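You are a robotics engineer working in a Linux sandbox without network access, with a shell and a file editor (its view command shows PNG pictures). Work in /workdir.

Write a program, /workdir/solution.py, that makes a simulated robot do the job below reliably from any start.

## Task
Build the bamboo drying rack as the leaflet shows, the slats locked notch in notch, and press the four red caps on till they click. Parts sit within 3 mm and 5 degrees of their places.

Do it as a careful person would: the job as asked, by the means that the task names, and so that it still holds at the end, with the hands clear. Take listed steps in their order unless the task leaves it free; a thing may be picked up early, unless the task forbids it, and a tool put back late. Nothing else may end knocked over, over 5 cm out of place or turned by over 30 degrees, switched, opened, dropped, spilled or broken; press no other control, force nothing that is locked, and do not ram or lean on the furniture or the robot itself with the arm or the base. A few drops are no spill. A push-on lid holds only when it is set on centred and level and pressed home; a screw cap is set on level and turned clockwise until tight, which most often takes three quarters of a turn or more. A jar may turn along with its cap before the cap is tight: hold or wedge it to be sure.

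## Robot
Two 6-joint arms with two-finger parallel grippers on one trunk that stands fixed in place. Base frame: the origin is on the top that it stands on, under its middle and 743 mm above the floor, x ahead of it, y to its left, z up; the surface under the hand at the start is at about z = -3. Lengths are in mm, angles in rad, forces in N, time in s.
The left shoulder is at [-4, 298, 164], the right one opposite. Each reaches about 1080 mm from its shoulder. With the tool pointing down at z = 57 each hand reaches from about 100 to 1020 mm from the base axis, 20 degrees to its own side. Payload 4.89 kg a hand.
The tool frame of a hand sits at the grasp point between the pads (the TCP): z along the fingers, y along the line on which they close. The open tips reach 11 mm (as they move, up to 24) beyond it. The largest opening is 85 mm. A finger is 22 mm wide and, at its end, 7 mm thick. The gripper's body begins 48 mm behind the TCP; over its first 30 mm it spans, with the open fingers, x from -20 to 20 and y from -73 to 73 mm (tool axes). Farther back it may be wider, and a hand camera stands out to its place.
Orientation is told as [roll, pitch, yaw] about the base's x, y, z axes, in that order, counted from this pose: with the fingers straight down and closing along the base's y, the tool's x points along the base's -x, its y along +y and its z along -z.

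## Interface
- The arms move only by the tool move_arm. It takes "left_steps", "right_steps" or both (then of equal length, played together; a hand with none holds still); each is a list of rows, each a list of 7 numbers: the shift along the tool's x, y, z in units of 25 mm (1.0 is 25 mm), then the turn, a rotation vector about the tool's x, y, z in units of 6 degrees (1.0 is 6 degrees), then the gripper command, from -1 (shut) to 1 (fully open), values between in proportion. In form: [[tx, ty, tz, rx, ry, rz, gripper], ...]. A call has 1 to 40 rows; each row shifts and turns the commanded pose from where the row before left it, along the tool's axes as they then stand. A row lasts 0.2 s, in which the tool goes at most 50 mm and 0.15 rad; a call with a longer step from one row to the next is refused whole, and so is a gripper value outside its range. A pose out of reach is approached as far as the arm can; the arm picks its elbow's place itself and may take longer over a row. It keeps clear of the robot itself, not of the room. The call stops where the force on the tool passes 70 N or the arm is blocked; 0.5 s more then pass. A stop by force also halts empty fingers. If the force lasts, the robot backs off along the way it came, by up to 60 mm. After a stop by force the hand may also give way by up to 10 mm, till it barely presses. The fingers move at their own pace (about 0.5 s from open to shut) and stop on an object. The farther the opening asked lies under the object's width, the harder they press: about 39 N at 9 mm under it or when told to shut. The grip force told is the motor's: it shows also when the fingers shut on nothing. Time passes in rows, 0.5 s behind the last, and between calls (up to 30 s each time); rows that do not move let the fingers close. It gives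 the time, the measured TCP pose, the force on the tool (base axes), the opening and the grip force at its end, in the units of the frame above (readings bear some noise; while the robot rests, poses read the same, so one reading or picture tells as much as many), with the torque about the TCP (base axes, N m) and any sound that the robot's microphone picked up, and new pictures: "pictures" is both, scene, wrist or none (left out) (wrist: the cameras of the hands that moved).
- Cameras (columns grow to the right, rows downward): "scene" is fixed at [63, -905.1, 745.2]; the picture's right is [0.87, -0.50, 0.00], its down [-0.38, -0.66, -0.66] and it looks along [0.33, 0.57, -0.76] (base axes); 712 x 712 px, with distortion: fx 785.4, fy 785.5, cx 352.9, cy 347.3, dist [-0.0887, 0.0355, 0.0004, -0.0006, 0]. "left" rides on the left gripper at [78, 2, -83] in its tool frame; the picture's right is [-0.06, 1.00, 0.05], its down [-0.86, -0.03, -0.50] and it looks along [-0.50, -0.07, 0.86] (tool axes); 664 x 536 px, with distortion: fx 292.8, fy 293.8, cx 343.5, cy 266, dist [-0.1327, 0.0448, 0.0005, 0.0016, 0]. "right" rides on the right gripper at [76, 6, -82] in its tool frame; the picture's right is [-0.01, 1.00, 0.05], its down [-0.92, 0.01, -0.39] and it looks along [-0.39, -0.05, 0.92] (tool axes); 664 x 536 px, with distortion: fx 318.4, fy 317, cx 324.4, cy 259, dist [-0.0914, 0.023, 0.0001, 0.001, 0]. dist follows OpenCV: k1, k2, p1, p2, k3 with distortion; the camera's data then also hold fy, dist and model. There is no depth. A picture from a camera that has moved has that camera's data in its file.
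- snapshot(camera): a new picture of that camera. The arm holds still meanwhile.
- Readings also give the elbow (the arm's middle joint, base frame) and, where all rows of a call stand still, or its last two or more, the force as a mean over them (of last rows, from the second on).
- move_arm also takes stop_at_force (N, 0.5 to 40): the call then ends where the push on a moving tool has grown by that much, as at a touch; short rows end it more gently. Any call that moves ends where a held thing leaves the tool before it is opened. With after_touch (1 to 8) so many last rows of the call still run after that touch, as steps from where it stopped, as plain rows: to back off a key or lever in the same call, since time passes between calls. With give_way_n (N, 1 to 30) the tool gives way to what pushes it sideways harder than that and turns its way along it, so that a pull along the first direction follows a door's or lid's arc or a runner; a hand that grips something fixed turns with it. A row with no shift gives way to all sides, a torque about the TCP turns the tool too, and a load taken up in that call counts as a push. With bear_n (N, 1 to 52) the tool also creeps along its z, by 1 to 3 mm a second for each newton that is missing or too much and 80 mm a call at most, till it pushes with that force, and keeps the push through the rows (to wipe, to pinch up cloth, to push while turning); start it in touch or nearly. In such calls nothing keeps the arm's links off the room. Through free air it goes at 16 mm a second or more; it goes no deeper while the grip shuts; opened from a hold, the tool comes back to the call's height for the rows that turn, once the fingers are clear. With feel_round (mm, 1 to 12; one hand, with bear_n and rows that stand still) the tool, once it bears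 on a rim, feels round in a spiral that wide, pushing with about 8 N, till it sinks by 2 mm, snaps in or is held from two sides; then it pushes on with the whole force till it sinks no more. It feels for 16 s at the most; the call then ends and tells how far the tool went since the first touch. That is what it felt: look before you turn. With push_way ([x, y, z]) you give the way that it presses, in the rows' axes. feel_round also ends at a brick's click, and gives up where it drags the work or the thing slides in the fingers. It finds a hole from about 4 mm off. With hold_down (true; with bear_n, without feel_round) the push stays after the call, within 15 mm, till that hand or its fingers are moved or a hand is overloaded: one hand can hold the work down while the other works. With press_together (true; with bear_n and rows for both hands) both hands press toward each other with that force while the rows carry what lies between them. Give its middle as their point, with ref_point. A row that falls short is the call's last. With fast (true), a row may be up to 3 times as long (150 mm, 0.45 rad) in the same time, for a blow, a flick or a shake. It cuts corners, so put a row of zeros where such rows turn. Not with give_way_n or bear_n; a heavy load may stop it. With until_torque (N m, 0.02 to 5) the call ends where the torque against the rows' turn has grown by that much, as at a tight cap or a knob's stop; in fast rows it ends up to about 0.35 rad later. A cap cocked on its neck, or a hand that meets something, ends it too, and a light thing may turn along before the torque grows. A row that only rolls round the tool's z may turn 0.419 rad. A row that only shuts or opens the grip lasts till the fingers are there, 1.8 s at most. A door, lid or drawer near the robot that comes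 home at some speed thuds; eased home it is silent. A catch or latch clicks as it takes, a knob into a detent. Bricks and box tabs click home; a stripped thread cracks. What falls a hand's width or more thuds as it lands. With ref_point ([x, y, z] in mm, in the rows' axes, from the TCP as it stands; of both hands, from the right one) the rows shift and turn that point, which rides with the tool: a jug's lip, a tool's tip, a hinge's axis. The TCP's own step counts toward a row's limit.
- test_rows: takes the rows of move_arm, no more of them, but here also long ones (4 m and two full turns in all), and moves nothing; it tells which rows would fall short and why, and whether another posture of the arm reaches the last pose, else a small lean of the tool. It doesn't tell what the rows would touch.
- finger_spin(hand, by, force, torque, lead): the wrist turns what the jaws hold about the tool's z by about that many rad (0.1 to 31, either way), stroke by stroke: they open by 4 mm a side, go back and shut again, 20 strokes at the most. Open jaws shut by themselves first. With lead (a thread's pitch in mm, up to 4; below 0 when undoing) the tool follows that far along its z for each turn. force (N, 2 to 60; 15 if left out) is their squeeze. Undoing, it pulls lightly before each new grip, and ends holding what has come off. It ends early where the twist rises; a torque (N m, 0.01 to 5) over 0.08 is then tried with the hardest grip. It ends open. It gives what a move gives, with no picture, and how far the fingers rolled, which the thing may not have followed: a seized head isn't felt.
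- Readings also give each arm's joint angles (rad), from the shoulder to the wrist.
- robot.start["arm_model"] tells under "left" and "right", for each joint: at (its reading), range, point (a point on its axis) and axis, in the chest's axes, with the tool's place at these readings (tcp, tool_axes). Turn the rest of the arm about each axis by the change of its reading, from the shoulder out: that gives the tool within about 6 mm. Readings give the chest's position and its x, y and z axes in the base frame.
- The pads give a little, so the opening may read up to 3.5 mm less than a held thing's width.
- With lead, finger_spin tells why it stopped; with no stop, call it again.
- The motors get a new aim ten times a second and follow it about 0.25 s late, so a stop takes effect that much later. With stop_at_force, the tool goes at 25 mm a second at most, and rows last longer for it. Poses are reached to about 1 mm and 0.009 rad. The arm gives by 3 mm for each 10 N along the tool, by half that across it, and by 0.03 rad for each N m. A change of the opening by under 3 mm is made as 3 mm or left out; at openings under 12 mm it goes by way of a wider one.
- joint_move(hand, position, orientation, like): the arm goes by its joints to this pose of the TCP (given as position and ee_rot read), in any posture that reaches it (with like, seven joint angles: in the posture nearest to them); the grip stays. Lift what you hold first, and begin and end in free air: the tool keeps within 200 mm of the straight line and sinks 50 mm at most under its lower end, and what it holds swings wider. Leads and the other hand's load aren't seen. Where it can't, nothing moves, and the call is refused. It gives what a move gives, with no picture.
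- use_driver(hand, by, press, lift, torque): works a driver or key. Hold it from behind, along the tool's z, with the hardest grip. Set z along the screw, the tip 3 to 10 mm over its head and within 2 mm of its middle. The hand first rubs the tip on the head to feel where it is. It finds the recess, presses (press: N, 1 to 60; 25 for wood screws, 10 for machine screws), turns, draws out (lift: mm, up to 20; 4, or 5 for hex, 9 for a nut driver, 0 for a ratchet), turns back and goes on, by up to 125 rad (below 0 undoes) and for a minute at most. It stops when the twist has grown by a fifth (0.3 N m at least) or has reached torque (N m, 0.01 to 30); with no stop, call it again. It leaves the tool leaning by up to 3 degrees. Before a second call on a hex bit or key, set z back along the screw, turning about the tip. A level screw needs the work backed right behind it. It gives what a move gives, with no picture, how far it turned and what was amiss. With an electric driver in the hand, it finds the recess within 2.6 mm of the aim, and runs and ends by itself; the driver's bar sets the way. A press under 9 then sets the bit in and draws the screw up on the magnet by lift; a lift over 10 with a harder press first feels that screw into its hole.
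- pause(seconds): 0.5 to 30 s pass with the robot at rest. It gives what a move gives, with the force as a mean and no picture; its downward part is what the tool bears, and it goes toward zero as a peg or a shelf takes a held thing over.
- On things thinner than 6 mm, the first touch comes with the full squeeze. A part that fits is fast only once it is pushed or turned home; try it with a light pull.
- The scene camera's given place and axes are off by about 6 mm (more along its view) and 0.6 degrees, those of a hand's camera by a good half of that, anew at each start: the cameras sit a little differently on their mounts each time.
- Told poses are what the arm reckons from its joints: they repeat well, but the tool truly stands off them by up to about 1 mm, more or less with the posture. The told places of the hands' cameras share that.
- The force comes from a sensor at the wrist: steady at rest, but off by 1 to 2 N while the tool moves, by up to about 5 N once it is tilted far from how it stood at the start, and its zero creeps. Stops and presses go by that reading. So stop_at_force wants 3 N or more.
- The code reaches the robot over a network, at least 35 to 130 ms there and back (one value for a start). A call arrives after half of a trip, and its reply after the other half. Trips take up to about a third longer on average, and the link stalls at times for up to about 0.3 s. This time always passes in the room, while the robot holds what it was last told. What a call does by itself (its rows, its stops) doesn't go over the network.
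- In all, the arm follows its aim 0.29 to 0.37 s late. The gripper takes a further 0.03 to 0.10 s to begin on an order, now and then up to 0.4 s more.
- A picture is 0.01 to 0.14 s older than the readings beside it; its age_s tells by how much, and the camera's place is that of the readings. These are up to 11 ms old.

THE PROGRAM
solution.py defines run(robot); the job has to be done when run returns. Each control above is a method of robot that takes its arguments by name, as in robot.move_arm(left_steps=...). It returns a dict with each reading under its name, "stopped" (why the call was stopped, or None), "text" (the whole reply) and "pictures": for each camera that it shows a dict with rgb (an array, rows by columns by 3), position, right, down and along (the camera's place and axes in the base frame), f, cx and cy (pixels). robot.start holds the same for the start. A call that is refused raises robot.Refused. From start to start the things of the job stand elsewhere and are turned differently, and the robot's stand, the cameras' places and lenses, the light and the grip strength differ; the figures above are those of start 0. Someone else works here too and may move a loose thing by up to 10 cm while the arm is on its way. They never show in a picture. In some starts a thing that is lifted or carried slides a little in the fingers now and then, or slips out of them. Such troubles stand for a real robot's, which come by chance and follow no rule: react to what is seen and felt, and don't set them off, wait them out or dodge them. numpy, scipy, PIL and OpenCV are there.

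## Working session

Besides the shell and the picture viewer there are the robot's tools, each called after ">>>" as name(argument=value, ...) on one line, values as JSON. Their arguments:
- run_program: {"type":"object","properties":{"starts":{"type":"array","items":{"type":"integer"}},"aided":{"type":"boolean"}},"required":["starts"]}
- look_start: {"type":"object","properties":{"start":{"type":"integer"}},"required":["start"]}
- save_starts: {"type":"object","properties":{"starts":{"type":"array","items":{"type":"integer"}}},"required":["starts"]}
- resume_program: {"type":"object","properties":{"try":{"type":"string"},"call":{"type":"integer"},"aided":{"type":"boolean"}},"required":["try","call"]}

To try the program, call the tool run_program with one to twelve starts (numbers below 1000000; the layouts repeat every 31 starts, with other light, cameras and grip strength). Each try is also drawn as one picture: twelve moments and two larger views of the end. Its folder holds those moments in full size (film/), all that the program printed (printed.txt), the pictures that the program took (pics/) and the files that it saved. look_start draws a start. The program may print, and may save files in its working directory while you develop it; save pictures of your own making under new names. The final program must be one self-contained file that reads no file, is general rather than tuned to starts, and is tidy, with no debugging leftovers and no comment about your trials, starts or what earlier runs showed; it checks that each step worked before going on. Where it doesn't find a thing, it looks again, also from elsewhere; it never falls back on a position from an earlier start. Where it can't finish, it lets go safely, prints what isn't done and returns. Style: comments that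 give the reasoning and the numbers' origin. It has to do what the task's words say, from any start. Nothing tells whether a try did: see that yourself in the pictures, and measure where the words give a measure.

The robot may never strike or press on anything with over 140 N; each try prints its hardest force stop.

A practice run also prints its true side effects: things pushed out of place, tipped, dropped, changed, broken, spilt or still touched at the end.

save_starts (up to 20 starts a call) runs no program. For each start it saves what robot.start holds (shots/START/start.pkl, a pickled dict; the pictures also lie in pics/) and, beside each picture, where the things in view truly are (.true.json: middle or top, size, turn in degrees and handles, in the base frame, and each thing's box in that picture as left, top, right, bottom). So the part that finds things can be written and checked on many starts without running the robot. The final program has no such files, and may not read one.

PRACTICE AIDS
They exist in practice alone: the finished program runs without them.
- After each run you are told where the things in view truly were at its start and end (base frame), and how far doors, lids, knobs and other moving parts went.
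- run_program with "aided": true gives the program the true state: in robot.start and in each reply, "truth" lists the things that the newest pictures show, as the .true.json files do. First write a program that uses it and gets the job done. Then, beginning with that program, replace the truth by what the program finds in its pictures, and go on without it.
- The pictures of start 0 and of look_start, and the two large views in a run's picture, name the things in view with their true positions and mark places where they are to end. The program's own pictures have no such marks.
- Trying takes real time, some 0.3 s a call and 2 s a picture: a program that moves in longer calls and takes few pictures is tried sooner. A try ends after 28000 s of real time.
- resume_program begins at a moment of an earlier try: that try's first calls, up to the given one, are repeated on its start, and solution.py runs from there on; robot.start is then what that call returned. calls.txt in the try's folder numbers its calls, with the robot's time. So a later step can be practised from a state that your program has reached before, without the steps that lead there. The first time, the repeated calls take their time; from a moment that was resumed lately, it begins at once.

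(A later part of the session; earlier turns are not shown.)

View /workdir/v/m.png

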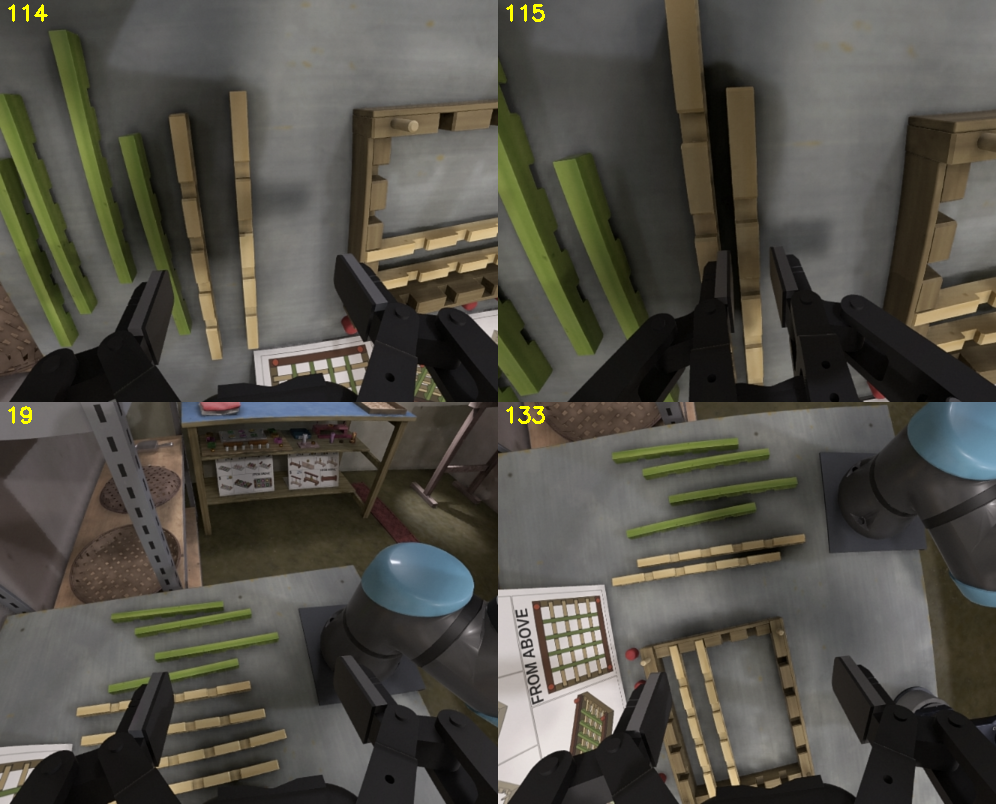

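```bash
cd /workdir && ls && wc -l src/*.py && md5sum solution.py dev/final_v2.py && cat src/d_job.py
```

```text
build.sh
dev
pics
runs
shots
solution.py
src
src_v1
src_v2
src_v3
start0
v
  224 src/a_geometry.py
  491 src/b_vision.py
  221 src/c_arm.py
  810 src/d_job.py
   47 src/z_dev.py
 1793 total
cc46b1fccd8f5bcd77f4da40067d230f  solution.py
cc46b1fccd8f5bcd77f4da40067d230f  dev/final_v2.py
# ------------------------------------------------------------------ the job

COUNT = {"long": 4, "short": 4, "rail": 2, "cap": 4}
NAME = {"long": "long slat", "short": "short slat", "rail": "rail", "cap": "cap"}
TRIES = 8  # for each seat; standing up a fallen part may take several
SURVEY_Z = 430.0  # from here a camera's 90 degrees span the table's depth
SURVEY_SHIFTS = (0, 35, -35)  # half the zigzag's width, so that a repeated survey has all new viewpoints
LOOK = 130.0  # TCP height over the table for a look at one part
CARRY = 78.0  # a carried part's height over the table: clear of the capped pegs, 67 at the most
TIP_GAP = 2.5  # the finger tips stay this far over a part's underside
# A bar is held this far from its middle: between two notches, so that the fingers pass between the
# slats below, and with the camera over its end.
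HOLD_X = {"long": 50, "short": 40, "rail": 45}
ASIDE = {"long": 40, "short": 26, "rail": 30, "cap": 14}  # so far off its seat, that end shows against the table
LEANS = np.radians([0, 12, 24])  # each step moves the wrist 55 mm, for a seat too near an arm's base
# So near its seat a part can only go home: a short slat's teeth are then between the long slats,
# and a cap is on its peg.
ENGAGED = {"long": 2.5, "short": 8.0, "rail": 2.5, "cap": 7.0}


def hold_at(x, lean, roll=0.0):
    """The tool's pose over a part's footing when it holds the part at x, leaning along and rolled across it."""
    tips = TIP_GAP + 11 * abs(np.sin(lean)) + 20 * abs(np.sin(roll))  # the opened tips span 22 x 40 mm
    return shift(x, 0, tips) @ turn(x=roll) @ turn(y=lean) @ shift(z=tip_reach(0)) @ DOWN


# A cap is tipped over by swinging the hand from this lean to 55 degrees the other way: the camera
# leaves less room on its side.
TIPPING_HOLD = hold_at(0, np.radians(-35))


def finger_tips(tool, y):
    return apply(tool, [(0, side * y, tip_reach(2 * y)) for side in (-1, 1)])


def spins(part):
    """The turns about the plumb line that leave a part the same to the fingers."""
    step = 180 if part.kind != "cap" else 90 if part.stance % 2 else 15
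    return [turn(z=angle) for angle in np.radians(np.arange(0, 360, step))]


def opening_for(part, hold):
    """The opening that clears the part by 4 mm a side."""
    return 8 + (part.size[1] if part.kind == "cap" else abs(hold[:3, 1]) @ part.size)


class Job:
    """The two arms, what is known of the things on the table, and the steps of the work."""

    def __init__(self, robot):
        self.arms = {hand: Arm(robot, hand) for hand in ("right", "left")}
        self.active = self.arms["right"]  # the arm at work
        self.frame = None
        self.seated = []  # parts in the rack, in the frame's axes
        self.loose = []  # parts seen lying about, in the base frame
        self.vacated = []  # parts as they lay before they were taken: the table is known to be bare there
        self.snags = []  # where finger tips were when the hand met something unforeseen

    @property
    def table(self):
        return self.frame.pose[2, 3]

    @property
    def scale(self):
        return self.frame.scale

    @property
    def rack(self):
        return [self.frame] + [part.at(self.frame.pose @ part.pose) for part in self.seated]

    def seats(self):
        """The leaflet's steps: every part at its place in the frame's axes."""
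        places = ([("long", 0, y, 0) for y in LONG_SEATS] + [("short", x, 0, np.pi / 2) for x in SHORT_SEATS]
                  + [("rail", 0, y, 0) for y in (-PEG_Y, PEG_Y)]
                  + [("cap", x, y, 0) for x in (-PEG_X, PEG_X) for y in (-PEG_Y, PEG_Y)])
        return [Body(kind, flat(*np.array([x, y, SEAT_Z[kind]]) * self.scale, yaw), self.scale)
                for kind, x, y, yaw in places]

    def around(self, part):
        """All that is known to be on the table besides this part."""
        return self.rack + [other for other in self.loose if other.kind != part.kind or not other.overlaps(part)]

    # ---------------------------------------------------------- getting about

    @staticmethod
    def leave_start(arm):
        """Park a hand before the shelf's place is known. From over the table it first swings inward and
        then draws back along its forearm; from beside the table it draws back first and then swings."""
        goals = [at_height(arm.aim, HIGH)]
        dx, dy = arm.aim[:2, 3] - arm.base
        bearing = np.arctan2(dy, dx)
        if arm.side * bearing > 0.5:
            goals += [shift(*arm.base + 210 * np.array([np.cos(angle), np.sin(angle)]), HIGH) @ turn(*rotvec(arm.aim))
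                      for angle in np.linspace(bearing, 0, 6)]
        elif arm.side * bearing > -0.5:
            goals.append(turn_about([*arm.base, 0], z=-0.15 * arm.side) @ goals[0])
            spare = max(0, np.sqrt(max(0, dx ** 2 + dy ** 2 - WRIST_OFFSET ** 2)) - 200)
            goals.append(shift(*-spare * turn(z=arm.easy_yaw(goals[1]))[:3, 0]) @ goals[1])
        arm.go(*goals, at_height(arm.parking, HIGH), arm.parking)

    def other(self, arm):
        return self.arms["left" if arm.hand == "right" else "right"]

    @staticmethod
    def park(arm):
        if norm((arm.aim - arm.parking)[:3, 3]) > 5:
            arm.go(*arm.route(arm.parking))

    def use(self, arm):
        """One arm works at a time; the other waits in front of its own base."""
        self.park(self.other(arm))
        self.active = arm
        return arm

    def by_nearness(self, y):
        """The arms, the one nearer to this y first; in doubt, the one at work."""
        return sorted(self.arms.values(), key=lambda arm: -arm.side * y - 80 * (arm is self.active))

    def reaches(self, arm, *tools):
        """Can this arm come down to these tool poses, one after the other, with 8 mm to spare?

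        The robot is asked only if the last joint stays 0.3 rad short of half a turn, and the wrist
        between where the arm is folded up and where it is stretched out."""
        return (all(abs(arm.wrist_turn(tool)) < 2.85 and 225 < arm.wrist_radius(tool) < 880
                    and arm.berth(tool) > BERTH for tool in tools)
                and self.use(arm).can_follow(arm.route(at_height(tools[0], self.table + LOOK))
                                             + [shift(z=-8) @ tool for tool in tools]))

    # ---------------------------------------------------------- looking

    def views(self, hand, *viewpoints):
        """Pictures from those of the viewpoints (x, y, z, yaw and slant in degrees) that the arm can get to."""
        arm, pictures = self.use(self.arms[hand]), []
        for x, y, z, yaw, slant in viewpoints:
            goal = arm.viewpoint(x, y, z, *np.radians([yaw, slant]))
            goals = arm.route(goal) if arm.aim[2, 3] < 160 or arm.berth(arm.aim) < 30 else [goal]
            if arm.can_follow([arm.aim, *goals]):
                pictures.append(arm.look(*goals))
        return pictures

    def overview(self, dx):
        """Pictures that show each place within the arms' reach twice or more, in a zigzag from left to right.
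        With dx the whole zigzag lies that much farther out, for a look from elsewhere."""
        right = self.arms["right"]

        def line(*stops):
            return [(x + dx, y, SURVEY_Z, 90, slant) for x, y, slant in stops]

        pictures = self.views("left", *line((400, 170, 10), (330, 330, 10)))
        pictures += self.views("right", *line((330, 20, 10), (400, -130, 10), (330, -260, 0)))
        for y in (-260, -190):  # looking outward from well inside the table, where no shelf can be
            outward = self.views("right", *line((280, y, -35), (365, y, -35), (450, y, -35)))
            if right.shelf is None:
                self.note_shelf(outward)
            if right.shelf is not None:
                return pictures + outward + self.views("right", *line((400, -400, -10), (330, -500, -15)))
        return pictures + outward

    def note_shelf(self, pictures):
        shelf = find_shelf([picture for picture in pictures if picture.pose[1, 2] < -0.45])  # those that look outward
        if shelf is not None:
            say('shelf', shelf[:2, 3], np.degrees(heading(shelf)))  #DEV
            for arm in self.arms.values():
                arm.shelf = shelf

    def measure(self, dx):
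        """Find the frame, the table's height, the kit's size, how the cameras sit, and the parts."""
        pictures = self.overview(dx)
        # A rough search is enough: the table is within 1 cm of z = -5, and kits differ by some percent.
        score, frame = max((find_frame(picture, -5, (0.93, 0.97, 1.01, 1.05, 1.09)) for picture in pictures[:5]),
                           key=lambda found: found[0], default=(0, None))
        if score < 0.8:
            raise Trouble("no frame in view")
        x, y = frame.pose[:2, 3]
        close = []
        for hand, side in (("right", -1), ("left", 1)):
            close += self.views(hand, (x + 20, y - 20 * side, 300, 90 * side, 12), (x - 10, y, 280, 0, 12),
                                (x + 20, y + 60 * side, 260, -90 * side, 25))
        frame, errors = calibrate(frame, pictures + close, dict.fromkeys(self.arms, np.eye(4)), 10)
        say('calibrated', frame.pose[:3, 3], frame.match, score, len(pictures), len(close))  #DEV
        if frame.match < 0.65:
            raise Trouble("the pictures don't agree on the frame's place")

        # Pictures give the table's height to a few mm, a touch inside the frame to half a mm.
        arm = self.active
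        arm.asked = 0
        arm.go(upright(x, y, frame.pose[2, 3] + LOOK, -np.pi / 2))
        arm.move([at_height(arm.aim, frame.pose[2, 3] + tip_reach(0) + 12)], pace=5, stop_at_force=6)
        table = self.touch(arm, 26, 4)
        arm.go(at_height(arm.aim, table + LOOK))
        arm.asked = OPEN
        if abs(table - frame.pose[2, 3]) > 8:
            raise Trouble("the table isn't felt where the pictures show it")
        self.frame, errors = calibrate(frame.at(at_height(frame.pose, table)), pictures + close, errors, 0.3)
        say('calibrated', self.frame.pose[:3, 3], self.frame.match, self.scale)  #DEV
        for hand, error in errors.items():
            self.arms[hand].mount_error = error
        self.note_shelf(pictures)
        self.take_stock(pictures)

    @staticmethod
    def touch(arm, depth, force):
        """Lower the shut fingers till they bear on something; gives its height."""
        arm.feel(shift(z=-depth) @ arm.aim, force)
        return arm.tool[2, 3] - tip_reach(0)

    def confirmed(self, part, pictures):
        """A part counts only if two pictures show it at the same place, which rules out those on the leaflet."""
        return sum(shows(picture, part, self.around(part)) for picture in pictures) > 1

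    def take_stock(self, pictures):
        """Find the parts that aren't in the rack yet. Any that may have fallen gets a closer look."""
        untouched = not self.vacated
        self.loose = [part for part in self.loose if self.confirmed(part, pictures)]
        for kind in COUNT:
            def missing():
                return COUNT[kind] > sum(part.kind == kind for part in self.seated + self.loose)

            known = self.rack + self.loose
            seen = sightings(pictures, kind, self.table, self.scale, known) if missing() else []
            parts = [identify(guess, pictures, self.table, known) for guess in seen]
            for g, p in list(zip(seen, parts))[:0 if untouched else 3]: say('  sighted', kind, g.middle, g.match, '->', p.middle, p.stance, p.all.round().astype(int).tolist(), getattr(p, 'ratios', ''))  #DEV
            for part in distinct((guess.match + part.match, part) for guess, part in zip(seen, parts)):
                if not missing() or part.match < 0.4 or any(other.overlaps(part) for other in self.loose):
                    continue
                if untouched and part.stance == 0 and self.lies_flat(part) and self.confirmed(part, pictures):
                    self.loose.append(part)
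                elif part := self.inspect(part, pictures):
                    self.loose.append(part)

    def inspect(self, part, overview=()):
        """Look at a part from close by and from several sides. Gives it as it lies; None if it is no such part."""
        pictures, known = [], self.rack + self.loose
        for arm in self.by_nearness(part.middle[1]):
            for yaw in np.radians([-110, -55, 0, 55, 110] if len(pictures) < 3 else []):
                tools = [shift(*dodge) @ upright(*part.middle + LOOK * UP, yaw) @ shift(35)
                         for dodge in ((0, 0), (-45, 0), (0, 50), (50, 0), (0, 100), (50, 60), (110, 20))]
                tool = next((tool for tool in tools if self.reaches(arm, tool)), None)
                if tool is not None:
                    pictures.append(arm.look(*arm.route(tool)))
        if len(pictures) < 3:
            pictures += overview
        if not pictures:
            return None
        guess = triangulate(part.at(part.pose @ part.footing()), part.middle + SURVEY_Z * UP, pictures,
                            [votes(picture, part.kind, known) for picture in pictures], self.table)
        part = identify(guess, pictures, self.table, known)
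        say('  inspected', len(pictures), part.kind, guess.middle, guess.match, '->', part.middle, part.stance, np.degrees(np.arcsin((part.pose @ part.footing())[2, :2])), part.all.round().astype(int).tolist(), getattr(part, 'ratios', ''))  #DEV
        dump(pictures[-1], [part, *known])  #DEV
        fresh = not any(other.overlaps(part) for other in known[1:])
        return part if fresh and part.match > 0.65 and self.confirmed(part, pictures) else None

    def track_frame(self, pictures, others=(), guess=None):
        """Fit the rack to the pictures and keep its place. Gives the fit, or None if it isn't there."""
        guess = guess or self.frame
        frame = fit(guess, pictures, [10, 10, 0.3, 0.002, 0.002, 0.05], others, 8, riders=self.seated)
        say('  frame', untwist(inverse(self.frame.pose) @ frame.pose) * MR, frame.match)  #DEV
        dump(pictures[-1], [frame, *others] + [p.at(frame.pose @ p.pose) for p in self.seated])  #DEV
        if frame.match < 0.5:
            return None
        self.frame = self.frame.at(flat(*frame.pose[:2, 3], self.table, heading(frame.pose)))
        return frame

    def locate_frame(self, pictures, others=()):
        """Find the rack in pictures from high up, wherever it has been moved to."""
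        if self.track_frame(pictures, others):
            return True
        colours = {"frame"} | {part.kind for part in self.seated if part.kind == "rail"}
        found = [find_frame(picture, self.table, [self.scale], colours, others) for picture in pictures[:5]]
< truncated lines 291-555 >
... on the spot."""
        for arm, spin in itertools.product(self.by_nearness(cap.middle[1]), spins(cap)):
            before = cap.at(cap.pose @ spin)
            if before.stance == 3 or not self.lies_flat(before):
                continue
            after = cap.at(before.pose @ before.footing() @ inverse(before.footing(before.stance - 1)))
            hold = before.footing() @ TIPPING_HOLD
            tools = before.pose @ hold, after.pose @ hold, after.pose @ hold @ shift(z=-30)
            # So low a hand has to stay between the camera's pole and the leaflet, and off the pots on the left.
            x, y, z = np.concatenate([arm.balls(tool)[0][4:] for tool in tools]).T
            if (((x > 140) & (x < 350 + 0.7 * z) & ((y < 150) | (z > 110))).all()
                    and min(self.room(arm, before, hold), self.room(arm, after, shift(z=2) @ hold)) > 0
                    and self.reaches(arm, *tools)):
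                return arm, before, after
        return None

    def tip_over(self, cap):
        """Give a cap a quarter turn toward upright, or first move it to where there is room for that."""
        plan = self.tipping(cap)
        if plan:
            arm, before, after = plan
            say('  tipping', arm.hand, before.stance, before.middle, np.degrees(heading(before.pose @ before.footing())))  #DEV
            self.pick(arm, before, before.footing() @ TIPPING_HOLD)
            self.set_down(arm, after, lift=20)
        elif not self.relocate(cap, self.tipping):
            raise Trouble("there is no room to stand the cap up")

    def tidy(self):
        """Stand up on the table every part that has fallen over or lies on something, the topmost first."""
        for _ in range(TRIES):
            strays = [part for part in self.loose if part.stance or not self.lies_flat(part)]
            if not strays:
                return
            part = max(strays, key=lambda stray: stray.middle[2])
            if part.stance:
                (self.tip_over if part.kind == "cap" else self.roll_over)(part)
            elif not self.relocate(part):
                raise Trouble("there is no free place for a fallen part")
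            part = self.inspect(self.loose.pop())
            if not part:
                raise Trouble("the part doesn't lie where it was put down")
            self.loose.append(part)
        raise Trouble("a part doesn't stay upright")

    # ---------------------------------------------------------- building

    @staticmethod
    def check_hold(arm, picture, lengthwise=True):
        """Measure how the part lies in the fingers now: it may slide between the pads and pivot about them.
        Its place along its length is needed for building, but not for passing it on."""
        part = arm.load
        slack = [[3, 0.5, 0.5], [0.001] * 3] if part.kind == "cap" else [[10, 1, 1.5], [0.003, 0.1, 0.01]]
        slack = (slack @ abs(arm.held.pose[:3, :3].round())).ravel()
        pads = apply(inverse(arm.held.pose), [0, 0, tip_reach(0) - 7])
        fits = [fit(part, [picture], slack, reach=reach, pivot=pads) for reach in (4, 16, 40)]
        # Of a cap only two arcs show between the fingers, and one is enough.
        fits = [seen for seen in fits if seen.match > (0.3 if part.kind == "cap" else 0.5)
                and (not lengthwise or ends_there(seen, picture))]
        if not fits:
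            raise Trouble("the part doesn't lie in the fingers as it was taken")
        seen = max(fits, key=lambda fitted: fitted.match)
        say('  held', untwist(inverse(part.pose) @ seen.pose) * MR, seen.match, seen.spread * MR, arm.opening, len(fits))  #DEV
        arm.held = seen.at(inverse(arm.tool) @ seen.pose)

    def line_up(self, arm, seat, lean):
        """Bring the held part over the mouth of its seat. Part and frame are measured in the same
        picture, so that the errors in the camera's and the arm's poses drop out."""
        for _ in range(3):
            goal = self.hover(seat) @ inverse(arm.held.pose)
            skirt = seat.kind == "cap" and norm((goal - arm.aim)[:2, 3]) > 40
            picture = arm.look(*(self.round_the_rack(arm, goal) if skirt else arm.route(goal)), pace=30)
            self.check_hold(arm, picture)
            frame = self.track_frame([picture], [arm.load])
            if frame:
                break
            self.seek_frame(arm)
            if not self.reaches(arm, self.frame.pose @ seat.pose @ inverse(arm.held.pose), self.top_of(seat, lean)):
                raise Trouble("the frame has been moved out of this hold's reach")
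        else:
            raise Trouble("the frame can't be made out from close by")
        depth = (MOUTH_Z[seat.kind] - SEAT_Z[seat.kind]) * self.scale
        goal = shift(z=depth + 4) @ frame.pose @ seat.pose @ inverse(arm.held.pose)
        arm.go(at_height(goal, arm.aim[2, 3]))
        arm.trim(goal)

    def height(self, arm, seat):
        """How far the held part stands over its seat, measured where the fingers hold it."""
        return apply(arm.load.pose, [inverse(arm.held.pose)[0, 3], 0, 0])[2] - (self.frame.pose @ seat.pose)[2, 3]

    def lay_in(self, arm, seat):
        """Lower the lined-up bar into its seat by feel. Gives whether it went in."""
        along = (self.frame.pose @ seat.pose)[:3, 0]
        for attempt in range(1 if seat.kind == "rail" else 3):
            if attempt:
                # A slat caught by one end pivots in the fingers, till its other end rests on the floor
                # of its pocket (or, for a short one, on the long slats, 10 mm up). The hand is left
                # higher than halfway if it is the near end that is caught. Move away from that end.
                near_end = self.height(arm, seat) > (8.0 if seat.kind == "long" else 12.3) * self.scale
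                arm.move([shift(*(1.4 if near_end else -1.4) * along) @ arm.aim], pace=0.7)
            felt = arm.feel(shift(z=-self.height(arm, seat) - 5) @ arm.aim, 10)
            say('  inserted', self.height(arm, seat), arm.reading('force'))  #DEV
            if self.height(arm, seat) < ENGAGED[seat.kind] * self.scale:
                return bool(felt)
        return False

    def push_on(self, arm, seat):
        """Feel the lined-up cap onto its peg and push it down. Gives whether it went on."""
        for attempt in range(4):
            if attempt:
                arm.bear_down(10, STILL, feel_round=5)
            arm.feel(shift(z=min(0, 4 - self.height(arm, seat))) @ arm.aim, 10)
            say('  inserted', self.height(arm, seat), arm.reading('force'))  #DEV
            if arm.clicked or self.height(arm, seat) < ENGAGED["cap"] * self.scale:
                # The last 4 mm get a steady push, which keeps the cap on the rail while it clicks:
                # after a stop by force the hand would give way and draw it up again.
                arm.bear_down(15, 6)
                say('  pushed', self.height(arm, seat), arm.reading('force'))  #DEV
                # A cap that has clicked must never be lifted: the rack would come with it. One that
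                # hasn't may slide a few mm in the fingers, but beside the rail it sinks by 12 or more.
                return arm.clicked or self.height(arm, seat) > -8
        return False

    def choose(self, seat):
        """The arm, the part, the seat as that arm faces it, and how far the hand has to lean."""
        parts = sorted((part for part in self.loose if part.kind == seat.kind),
                       key=lambda part: norm(part.middle - apply(self.frame.pose, seat.middle)))
        if not parts:
            raise Trouble("no such part is in view")
        for lean in LEANS:
            if not any(self.facing(arm, seat, lean) for arm in self.by_nearness(parts[0].middle[1])):
                continue
            for part in parts:
                if plan := self.plan(part, seat, lean):
                    return *plan, lean
            # Too near an arm's base or the shelf for the usual hold: move it somewhere better first.
            part = self.relocate(parts[0], lambda there: self.plan(there, seat, lean))
            if plan := part and self.plan(part, seat, lean):
                return *plan, lean
        raise Trouble("neither arm reaches both the part and its seat")

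    def bring(self, seat):
        """Take a part of the seat's kind, put it in and press it home."""
        arm, part, seat, lean = self.choose(seat)
        say(seat.kind, arm.hand, part.pose[:2, 3], np.degrees(heading(part.pose)), np.degrees(heading(self.frame.pose @ seat.pose)), lean, arm.berth(part.pose @ self.usual_hold(arm, part.kind, lean)))  #DEV
        self.pick(arm, part, self.usual_hold(arm, part.kind, lean))
        for _ in range(3):
            self.line_up(arm, seat, lean)
            above = arm.aim[2, 3]
            if (self.push_on if seat.kind == "cap" else self.lay_in)(arm, seat):
                break
            arm.go(at_height(arm.aim, above), pace=3)
        else:
            raise Trouble("the part doesn't go into its seat")
        self.let_go(arm)
        if not self.press(arm, seat, lean):
            self.seated.pop()
            raise Trouble("the frame has moved while the part was put in")

    def press(self, arm, seat, lean):
        """Press the part home with the shut fingers, and feel that it stands at the right height.
        Gives the rack as it is seen afterwards; None if it is no longer there."""
        top = self.top_of(seat, lean)
        arm.asked = 0
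        arm.go(*arm.route(at_height(top, max(arm.aim[2, 3], top[2, 3] + 16))), pace=20, still=STILL)
        arm.feel(shift(z=-6) @ top, 15)
        proud = arm.tool[2, 3] - top[2, 3]
        say('  proud', proud, arm.reading('force'))  #DEV
        for force in (25, 38, 52):  # push fits take up to 45 N
            if -2.5 < proud < 8 and (proud > 2 or seat.kind == "cap" and not arm.clicked):
                arm.bear_down(force, 10)
                proud = arm.tool[2, 3] - top[2, 3]
                say('  pressed', proud, arm.reading('force'))  #DEV
        arm.go(shift(z=20) @ arm.aim, pace=10)
        arm.asked = OPEN
        # A cap stays wherever it clicks, so it gets the task's whole 3 mm, plus the touch's half a mm.
        if abs(proud) > (3.5 if seat.kind == "cap" else 2.5):
            raise Trouble(f"the part stands {proud:.0f} mm off its seat's height")
        picture = arm.look(at_height(arm.aim, self.table + LOOK + 10))
        self.seated.append(seat)
        return self.track_frame([picture])

    def press_if_in(self, seat):
        """Press home a part that lies in this seat already. Gives whether there was one."""
        target = seat.at(self.frame.pose @ seat.pose)
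        for part in self.loose:
            if (part.kind == seat.kind and part.stance == 0 and norm((part.middle - target.middle)[:2]) < 3
                    and target.overlaps(part)):
                for lean, arm in itertools.product(LEANS, self.by_nearness(part.middle[1])):
                    if turned := self.facing(arm, seat, lean):
                        self.loose.remove(part)
                        arm.clicked = False
                        self.press(arm, turned, lean)
                        return True
        return False

    # ---------------------------------------------------------- the whole

    def free_hands(self):
        """After trouble: lift the hands clear, the empty one first, and set down what the other holds."""
        for arm in sorted(self.arms.values(), key=lambda arm: bool(arm.held)):
            if arm.held and not arm.clicked and not self.other(arm).held:
                there = self.landing(arm, arm.load, inverse(arm.held.pose), arm.held.at(DOWN @ arm.held.pose).stance)
                if there:
                    self.set_down(arm, there)
                else:  # onto whatever is below
                    arm.feel(at_height(arm.aim, self.table + tip_reach(0)), 5, pace=2)
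            if arm.asked == 0:
                self.let_go(arm)
            elif arm.asked < OPEN and arm.aim[2, 3] < LOOK:
                arm.go(arm.aim @ shift(z=-30), pace=10)
            if arm.aim[2, 3] < LOOK:
                arm.go(at_height(arm.aim, LOOK), pace=20)
            arm.asked = OPEN

    def install(self, seat):
        """Fill one seat. Each further try begins with a new survey, from other viewpoints than the last."""
        for attempt in range(TRIES):
            try:
                if attempt:
                    self.free_hands()
                    pictures = self.overview(SURVEY_SHIFTS[(attempt - 1) % 3])
                    self.locate_frame(pictures)
                    self.take_stock(pictures)
                    if self.press_if_in(seat):
                        return
                self.tidy()
                return self.bring(seat)
            except Trouble as trouble:
                print(f"{NAME[seat.kind]}: {trouble}")
                say('TROUBLE', trouble)  #DEV
        raise Trouble(f"a {NAME[seat.kind]} isn't in after {TRIES} tries")

    def build(self):
        """Survey the table, from elsewhere if that fails, then fill the seats in the leaflet's order."""
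        for dx in SURVEY_SHIFTS:
            try:
                self.free_hands()
                # The arm that reaches farther across goes first, out of the way of the other's elbow.
                for arm in sorted(self.arms.values(), key=lambda arm: arm.side * arm.aim[1, 3]):
                    self.leave_start(arm)
                self.measure(dx)
                break
            except Trouble as trouble:
                print(f"survey: {trouble}")
        else:
            raise Trouble("the kit can't be made out")
        for seat in self.seats():
            if ONLY and seat.kind not in ONLY: continue  #DEV
            self.install(seat)

    def retire(self):
        """Park both hands, once it is sure that they hold nothing."""
        self.free_hands()
        self.park(self.use(self.active))

    def report(self):
        """Tell what is done and what isn't."""
        left = {kind: COUNT[kind] - sum(part.kind == kind for part in self.seated) for kind in COUNT}
        if any(left.values()):
            print("Not done. Still to fit: " + ", ".join(f"{n} x {NAME[kind]}" for kind, n in left.items() if n))
        else:
            print("The rack is built and its four caps are pressed on.")


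def run(robot):
    """Build the rack. In any case end with both hands empty and parked, and say what isn't done."""
    robot = Recorder(robot)  #DEV
    job = Job(robot)
    JOB[:] = [job]  #DEV
    for step in (job.build, job.free_hands, job.retire):
        try:
            step()
        except Exception as error:  # whatever went wrong, the hands still have to let go and clear off
            print(f"Stopped: {error}")
            import traceback; say(traceback.format_exc())  #DEV
    job.report()
    robot.close()  #DEV
```

```bash
cd /workdir && sed -n 288,560p src/d_job.py
```

```text
    def usual_hold(self, arm, kind, lean):
        """The hold for building. It keeps a slat's end, or a rail's hole, 6 mm inside the camera's view.
        It leans at least enough to put the camera 4 mm short of the bar's end: the end face is then
        hidden, and the end shows as a single edge."""
        if kind == "cap":
            return hold_at(0, lean)
        end = SIZE[kind][0] / 2 * self.scale
        mark = (PEG_X + HOLE_RADIUS) * self.scale if kind == "rail" else end
        x = max(HOLD_X[kind] * self.scale, mark + 6 - arm.foresight)
        overhang = x + arm.mount[0, 3] + 4 - end
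        return hold_at(-x, max(lean, overhang / (tip_reach(0) - arm.mount[2, 3])))

    def room(self, arm, part, hold):
        """The least gap between the hand, opened round the part, and the things around it."""
        tool, y = part.pose @ hold, opening_for(part, hold) / 2
        z = tip_reach(2 * y)
        profile = (y, z), (y + 7.5, z), (y + 12, z - 8), (y + 17, z - 37), (72, 2 * z - 97)  # from tip to knuckle
        fingers = apply(tool, [(x, side * out, along) for x in (-11, -4, 4, 11) for side in (-1, 1)
                               for a, b in zip(profile, profile[1:]) for out, along in np.linspace(a, b, 8)])
        centres, radii = arm.balls(tool)
        points, radii = np.r_[fingers, centres], np.r_[np.zeros(len(fingers)), radii]
        return min((points[:, 2] - radii).min() - self.table + 1,
                   *(norm(finger_tips(tool, y) - snag).min() - 12 for snag in self.snags),
                   *(other.gap(points, radii) for other in self.around(part)))

    def hover(self, seat):
        """Where a part is held for the last look: over its seat, and a little aside."""
        return at_height(self.frame.pose @ seat.pose @ shift(ASIDE[seat.kind] * self.scale), self.table + CARRY)

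    def top_of(self, seat, lean):
        """The tool's pose when its shut tips, or their lower edge, touch the middle of a seated part."""
        return (self.frame.pose @ seat.pose @ shift(z=seat.size[2]) @ turn(y=lean)
                @ shift(-10 * np.sign(lean), 0, tip_reach(0)) @ DOWN)

    def facing(self, arm, seat, lean):
        """The seat, turned the way round in which this arm can best fill it; None if it can't."""
        hold = self.usual_hold(arm, seat.kind, lean)

        def cost(turned):
            tool = self.frame.pose @ turned.pose @ hold
            blind = norm((tool @ arm.mount)[:2, 3] - self.frame.pose[:2, 3]) / 15  # a camera outside the frame
            return abs(arm.wrist_turn(tool)) + blind * (seat.kind == "cap")

        for turned in sorted((seat.at(seat.pose @ spin) for spin in spins(seat)), key=cost):
            tools = self.hover(turned) @ hold, self.frame.pose @ turned.pose @ hold, self.top_of(turned, lean)
            if self.reaches(arm, *tools):
                return turned
        return None

    def plan(self, part, seat, lean):
        """The arm that can both take the part and seat it, and which way round for each; or None."""
        for arm in self.by_nearness(0.7 * part.pose[1, 3] + 0.3 * (self.frame.pose @ seat.pose)[1, 3]):
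            hold = self.usual_hold(arm, part.kind, lean)

            def cost(turned):
                # Keep the camera, or the wrist of a leaning hand, on the robot's side, off the leaflet.
                away = abs(heading(turned.pose @ hold @ DOWN))
                return abs(away - np.pi / 2 * (lean > 0)) + max(0, 3 - self.room(arm, turned, hold))

            parts = sorted((part.at(part.pose @ spin) for spin in spins(part)), key=cost)
            taken = next((turned for turned in parts
                          if self.room(arm, turned, hold) > 1 and self.reaches(arm, turned.pose @ hold)), None)
            seated = taken and self.facing(arm, seat, lean)
            if seated:
                return arm, taken, seated
        return None

    def any_hold(self, part):
        """Some arm and hold for a part that lies awkwardly: as near its middle and as upright as can be."""
        footing, options = part.footing(), []
        reach, height = max(3, part.size[0] / 2 - 10), abs(footing[:3, 2]) @ part.size
        for arm, spin, x, lean, roll in itertools.product(
                self.arms.values(), spins(part), np.linspace(-reach, reach, 3 if part.kind == "cap" else 15),
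                np.radians(range(-14, 36, 7)), np.radians([0] if part.kind == "cap" else range(-20, 21, 10))):
            grip = hold_at(x, lean, roll)
            hold = footing @ spin @ grip
            tool = part.pose @ hold
            radius = arm.wrist_radius(tool)
            if apply(grip, [0, 0, tip_reach(0)])[2] < height - 4 and 240 < radius < 880:  # 4 mm of pad on the part
                # 3 degrees of lean cost as much as 10 mm off the middle; lack of room outweighs both.
                cost = (abs(x) / 10 + 20 * np.arccos(min(1, -tool[2, 2])) + 30 * abs(roll) + abs(heading(tool @ DOWN))
                        + radius / 60 + 2 * max(0, 280 - radius) + max(0, 3 * BERTH - arm.berth(tool))
                        + 20 * max(0, 3 - self.room(arm, part, hold)))
                options.append((cost, arm, hold))
        for _, arm, hold in sorted(options, key=lambda option: option[0]):
            if self.reaches(arm, part.pose @ hold):
                say('  any hold', arm.hand, part.kind, part.stance, part.middle, untwist(inverse(footing) @ hold @ DOWN)[:3], np.degrees(np.arcsin((inverse(footing) @ hold)[:2, 2])), 'berth', arm.berth(part.pose @ hold), 'room', self.room(arm, part, hold))  #DEV
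                return arm, hold
        raise Trouble("neither arm reaches the part")

    def free_spots(self, part):
        """Footings on the table with finger room for this part, where one at least about as long has lain."""
        for aside, left in itertools.product((0, 20, -20), self.vacated):
            spare = (left.size[0] - part.size[0]) / 2 + 8
            for along in (x for x in (0, -35, 35, -70, 70, -105, 105) if abs(x) < spare):
                spot = left.pose @ left.footing() @ shift(along, aside)
                spine = np.linspace(*part.at(spot).ends, 21)
                if all(other.gap(spine) > part.size[1] / 2 + 10 for other in self.rack + self.loose):
                    yield spot

    def landing(self, arm, part, hold, quarters=None, suits=bool):
        """The part as this arm can lay it down with this hold, in a stance and in a way that suits;
        None if there is no such place."""
        yaw = arm.yaw(part.pose @ hold)
        for spot in self.free_spots(part):
            laid = [part.at(spot @ spin @ inverse(part.footing(quarters))) for spin in spins(part.at(spot))]
            for there in sorted(laid, key=lambda there: abs(arm.yaw(there.pose @ hold) - yaw)):
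                if self.room(arm, there, hold) > 0 and suits(there) and self.reaches(arm, there.pose @ hold):
                    return there
        return None

    def round_the_rack(self, arm, goal):
        """A way for a cap that skirts the rack on its far side: one that fell through the slats would be lost."""
        start, goal = at_height(arm.aim, goal[2, 3]), goal
        caps = [(pose @ arm.held.pose)[:2, 3] - self.frame.pose[:2, 3] for pose in (start, goal)]
        bearings = [np.arctan2(y, x) for x, y in caps]
        lean, goals = turn(z=-arm.yaw(goal)) @ turn(*rotvec(goal)), [start]
        for share in np.linspace(0, 1, 2 + int(abs(bearings[1] - bearings[0]) / 0.2))[:-1]:
            outward = turn(z=np.interp(share, (0, 1), bearings))[:3, 0]
            reach = 1 / max(abs(outward @ self.frame.pose[:3, :2]) / (self.frame.size[:2] / 2 + 25))
            pose = turn(z=np.interp(share, (0, 1), (arm.yaw(start), arm.yaw(goal)))) @ lean
            place = self.frame.pose[:3, 3] + reach * outward - (pose @ arm.held.pose)[:3, 3]
            goals.append(at_height(shift(*place) @ pose, goal[2, 3]))
        return goals + [goal] if arm.can_follow(goals + [goal]) else arm.route(goal)

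    # ---------------------------------------------------------- handling a part

    def refind(self, part, picture, reach):
        """The part where this picture shows it, within `reach` px of where it was thought to be."""
        others, axes = self.around(part), abs(part.footing()[:3, :3])
        slack = np.r_[axes @ [reach, reach, 0.3], axes @ [0.001, 0.001, 0.001 if part.kind == "cap" else 0.05]]
        seen = fit(part, [picture], slack, others, reach)
        share = colour_share(seen, picture, others)
        say('  part', untwist(inverse(part.pose) @ seen.pose) * MR, seen.match, share, seen.spread[0])  #DEV
        dump(picture, [seen])  #DEV
        if seen.match < 0.55 or share[0] < 0.5:
            raise Trouble("the part isn't where it was")
        return seen

    def close_on(self, arm, part, hold):
        """Advance the opened fingers over the part and shut them."""
        tool = part.pose @ hold
        stopped = arm.move([tool @ shift(z=-20), tool], pace=2, stop_at_force=6)
        if stopped and norm((arm.tool - tool)[:3, 3]) > 4:  # any higher, and the pads would miss a rail's middle
            self.snags += list(finger_tips(tool, opening_for(part, hold) / 2))
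            raise Trouble("the fingers met something beside the part")
        arm.grip(0)
        across = hold[:3, 1] if part.kind == "cap" else hold[:3, 1].round()
        width = part.size[1] if part.kind == "cap" else abs(across) @ part.size
        if abs(arm.opening - width) > 2.8:  # a slat on its side would be 4 mm wider
            raise Trouble(f"the fingers shut to {arm.opening:.0f} mm, not to the part's {width:.0f}")
        # The pads square the part up and centre it; along them it stays as it lay.
        held = part.at(twist(untwist(inverse(arm.tool) @ tool) * [1, 0, 1, 0, 1, 0]) @ inverse(hold))
        held.pose = turn_about(held.middle, *np.cross(across @ hold[:3, :3], [0, 1, 0])) @ held.pose
        arm.held, arm.clicked = held.at(shift(y=-held.middle[1]) @ held.pose), False

    def pick(self, arm, part, hold):
        """Look at the part from above and again from close by, then take it."""
        self.use(arm).asked = OPEN
        part = self.refind(part, arm.look(*arm.route(at_height(part.pose @ hold, self.table + LOOK))), 8)
        arm.asked = opening_for(part, hold)
        part = self.refind(part, arm.look(part.pose @ hold @ shift(z=-24), pace=25), 3)
        self.close_on(arm, part, hold)
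        self.loose = self.around(part)[len(self.rack):]
        if self.lies_flat(part):
            self.vacated.append(part)

    def lies_flat(self, part):
        footing = part.pose @ part.footing()
        return abs(footing[2, 3] - self.table) < 2.5 and footing[2, 2] > 0.99

    @staticmethod
    def let_go(arm):
        """Open just enough to clear the part, so as not to push its neighbours, and draw back."""
        arm.held = None
        arm.grip(arm.opening + 7.5)
        arm.go(arm.aim @ shift(z=-30), pace=10)

    def set_down(self, arm, there, lift=CARRY):
        """Carry the held part to a free place, feel for the table and let go."""
        tool = there.pose @ inverse(arm.held.pose)
        arm.go(*arm.route(shift(z=lift) @ tool), pace=30)
        if not arm.move([shift(z=10) @ tool], pace=5, stop_at_force=5):
            arm.feel(shift(z=-2) @ tool, 5)
        say('  set down', there.middle, there.stance, arm.tool[2, 3] - tool[2, 3])  #DEV
        if arm.tool[2, 3] - tool[2, 3] > 6:
            self.vacated = [left for left in self.vacated if left.gap([there.middle]) > 20]
            raise Trouble("the part met something on its way down to the table")
        self.let_go(arm)
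        self.loose.append(there)

    def relocate(self, part, suits=bool):
        """Move the part to a free place that suits, and give it as it lies there; None if there is none."""
        arm, hold = self.any_hold(part)
        self.loose.remove(part)
        there = self.landing(arm, part, hold, suits=suits)
        if there:
            self.pick(arm, part, hold)
            self.set_down(arm, there)
        else:
            self.loose.append(part)
        return there

    # ---------------------------------------------------------- righting a fallen part

    def meetings(self, giver, bar, hold):
        """Ways to pass the bar on with a quarter turn toward upright: its pose in the air, the other
        hand's hold and its place afterwards. Each hand leans 45 degrees toward its own side."""
        taker = self.other(giver)
        x = apply(hold, [0, 0, tip_reach(0)])[0]
        x -= np.copysign(80 * self.scale, x)  # the hands are 75 wide
        for step, spin in itertools.product({1: (-1,), 2: (-1, 1), 3: (1,)}[bar.stance], spins(bar)):
            new_hold = bar.footing(bar.stance + step) @ shift(x) @ spin @ hold_at(0, 0)
            there = self.landing(taker, bar, new_hold, bar.stance + step)
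            if not there:
                continue
            ys = sorted(range(-240, 241, 60), key=lambda y: abs(y - there.middle[1]))
            halfway = inverse(bar.footing(bar.stance + step / 2))
            for y, yaw in itertools.product(ys, np.radians([0, 180, 25, 205, -25, 155])):
                aloft = bar.at(flat(LANE + 15, y, self.table + CARRY, yaw) @ halfway)
                if (giver.side * (aloft.pose @ hold)[1, 2] < 0 and giver.berth(aloft.pose @ hold) > 3 * BERTH
                        and self.reaches(taker, aloft.pose @ new_hold @ shift(z=-50), aloft.pose @ new_hold)):
                    yield aloft, new_hold, there

    def roll_over(self, bar):
        """Give a bar a quarter turn about its length. One hand can't: it would have to lie on the table."""
        giver, hold = self.any_hold(bar)
        taker = self.other(giver)
        self.loose.remove(bar)
        for aloft, new_hold, there in self.meetings(giver, bar, hold):
            if self.reaches(giver, aloft.pose @ hold, aloft.pose @ hold @ shift(z=-50)):
                break
        else:
            raise Trouble("the hands find no place to turn the part over")
        say('  hand over', aloft.middle, np.degrees(heading(aloft.pose @ hold @ DOWN)), np.degrees(heading(aloft.pose @ new_hold @ DOWN)), there.middle)  #DEV
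        self.pick(giver, bar, hold)
        picture = giver.look(*giver.route(aloft.pose @ inverse(giver.held.pose)), pace=30)
        self.check_hold(giver, picture, lengthwise=False)
        taker.asked = opening_for(bar, new_hold) + 12  # the arms disagree by up to 2 mm
        taker.go(*taker.route(giver.load.pose @ new_hold @ shift(z=-50)), still=STILL)
        self.close_on(taker, giver.load, new_hold)
        self.let_go(giver)
        giver.go(giver.aim @ shift(z=-20))
        self.set_down(self.use(taker), there)

    def tipping(self, cap):
        """The arm, the cap as it faces that arm and as it lies afterwards, for a quarter turn on the spot."""
        for arm, spin in itertools.product(self.by_nearness(cap.middle[1]), spins(cap)):
            before = cap.at(cap.pose @ spin)
            if before.stance == 3 or not self.lies_flat(before):
                continue
            after = cap.at(before.pose @ before.footing() @ inverse(before.footing(before.stance - 1)))
            hold = before.footing() @ TIPPING_HOLD
            tools = before.pose @ hold, after.pose @ hold, after.pose @ hold @ shift(z=-30)
            # So low a hand has to stay between the camera's pole and the leaflet, and off the pots on the left.
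            x, y, z = np.concatenate([arm.balls(tool)[0][4:] for tool in tools]).T
            if (((x > 140) & (x < 350 + 0.7 * z) & ((y < 150) | (z > 110))).all()
                    and min(self.room(arm, before, hold), self.room(arm, after, shift(z=2) @ hold)) > 0
                    and self.reaches(arm, *tools)):
                return arm, before, after
        return None

    def tip_over(self, cap):
        """Give a cap a quarter turn toward upright, or first move it to where there is room for that."""
        plan = self.tipping(cap)
        if plan:
            arm, before, after = plan
            say('  tipping', arm.hand, before.stance, before.middle, np.degrees(heading(before.pose @ before.footing())))  #DEV
            self.pick(arm, before, before.footing() @ TIPPING_HOLD)
            self.set_down(arm, after, lift=20)
        elif not self.relocate(cap, self.tipping):
            raise Trouble("there is no room to stand the cap up")
```

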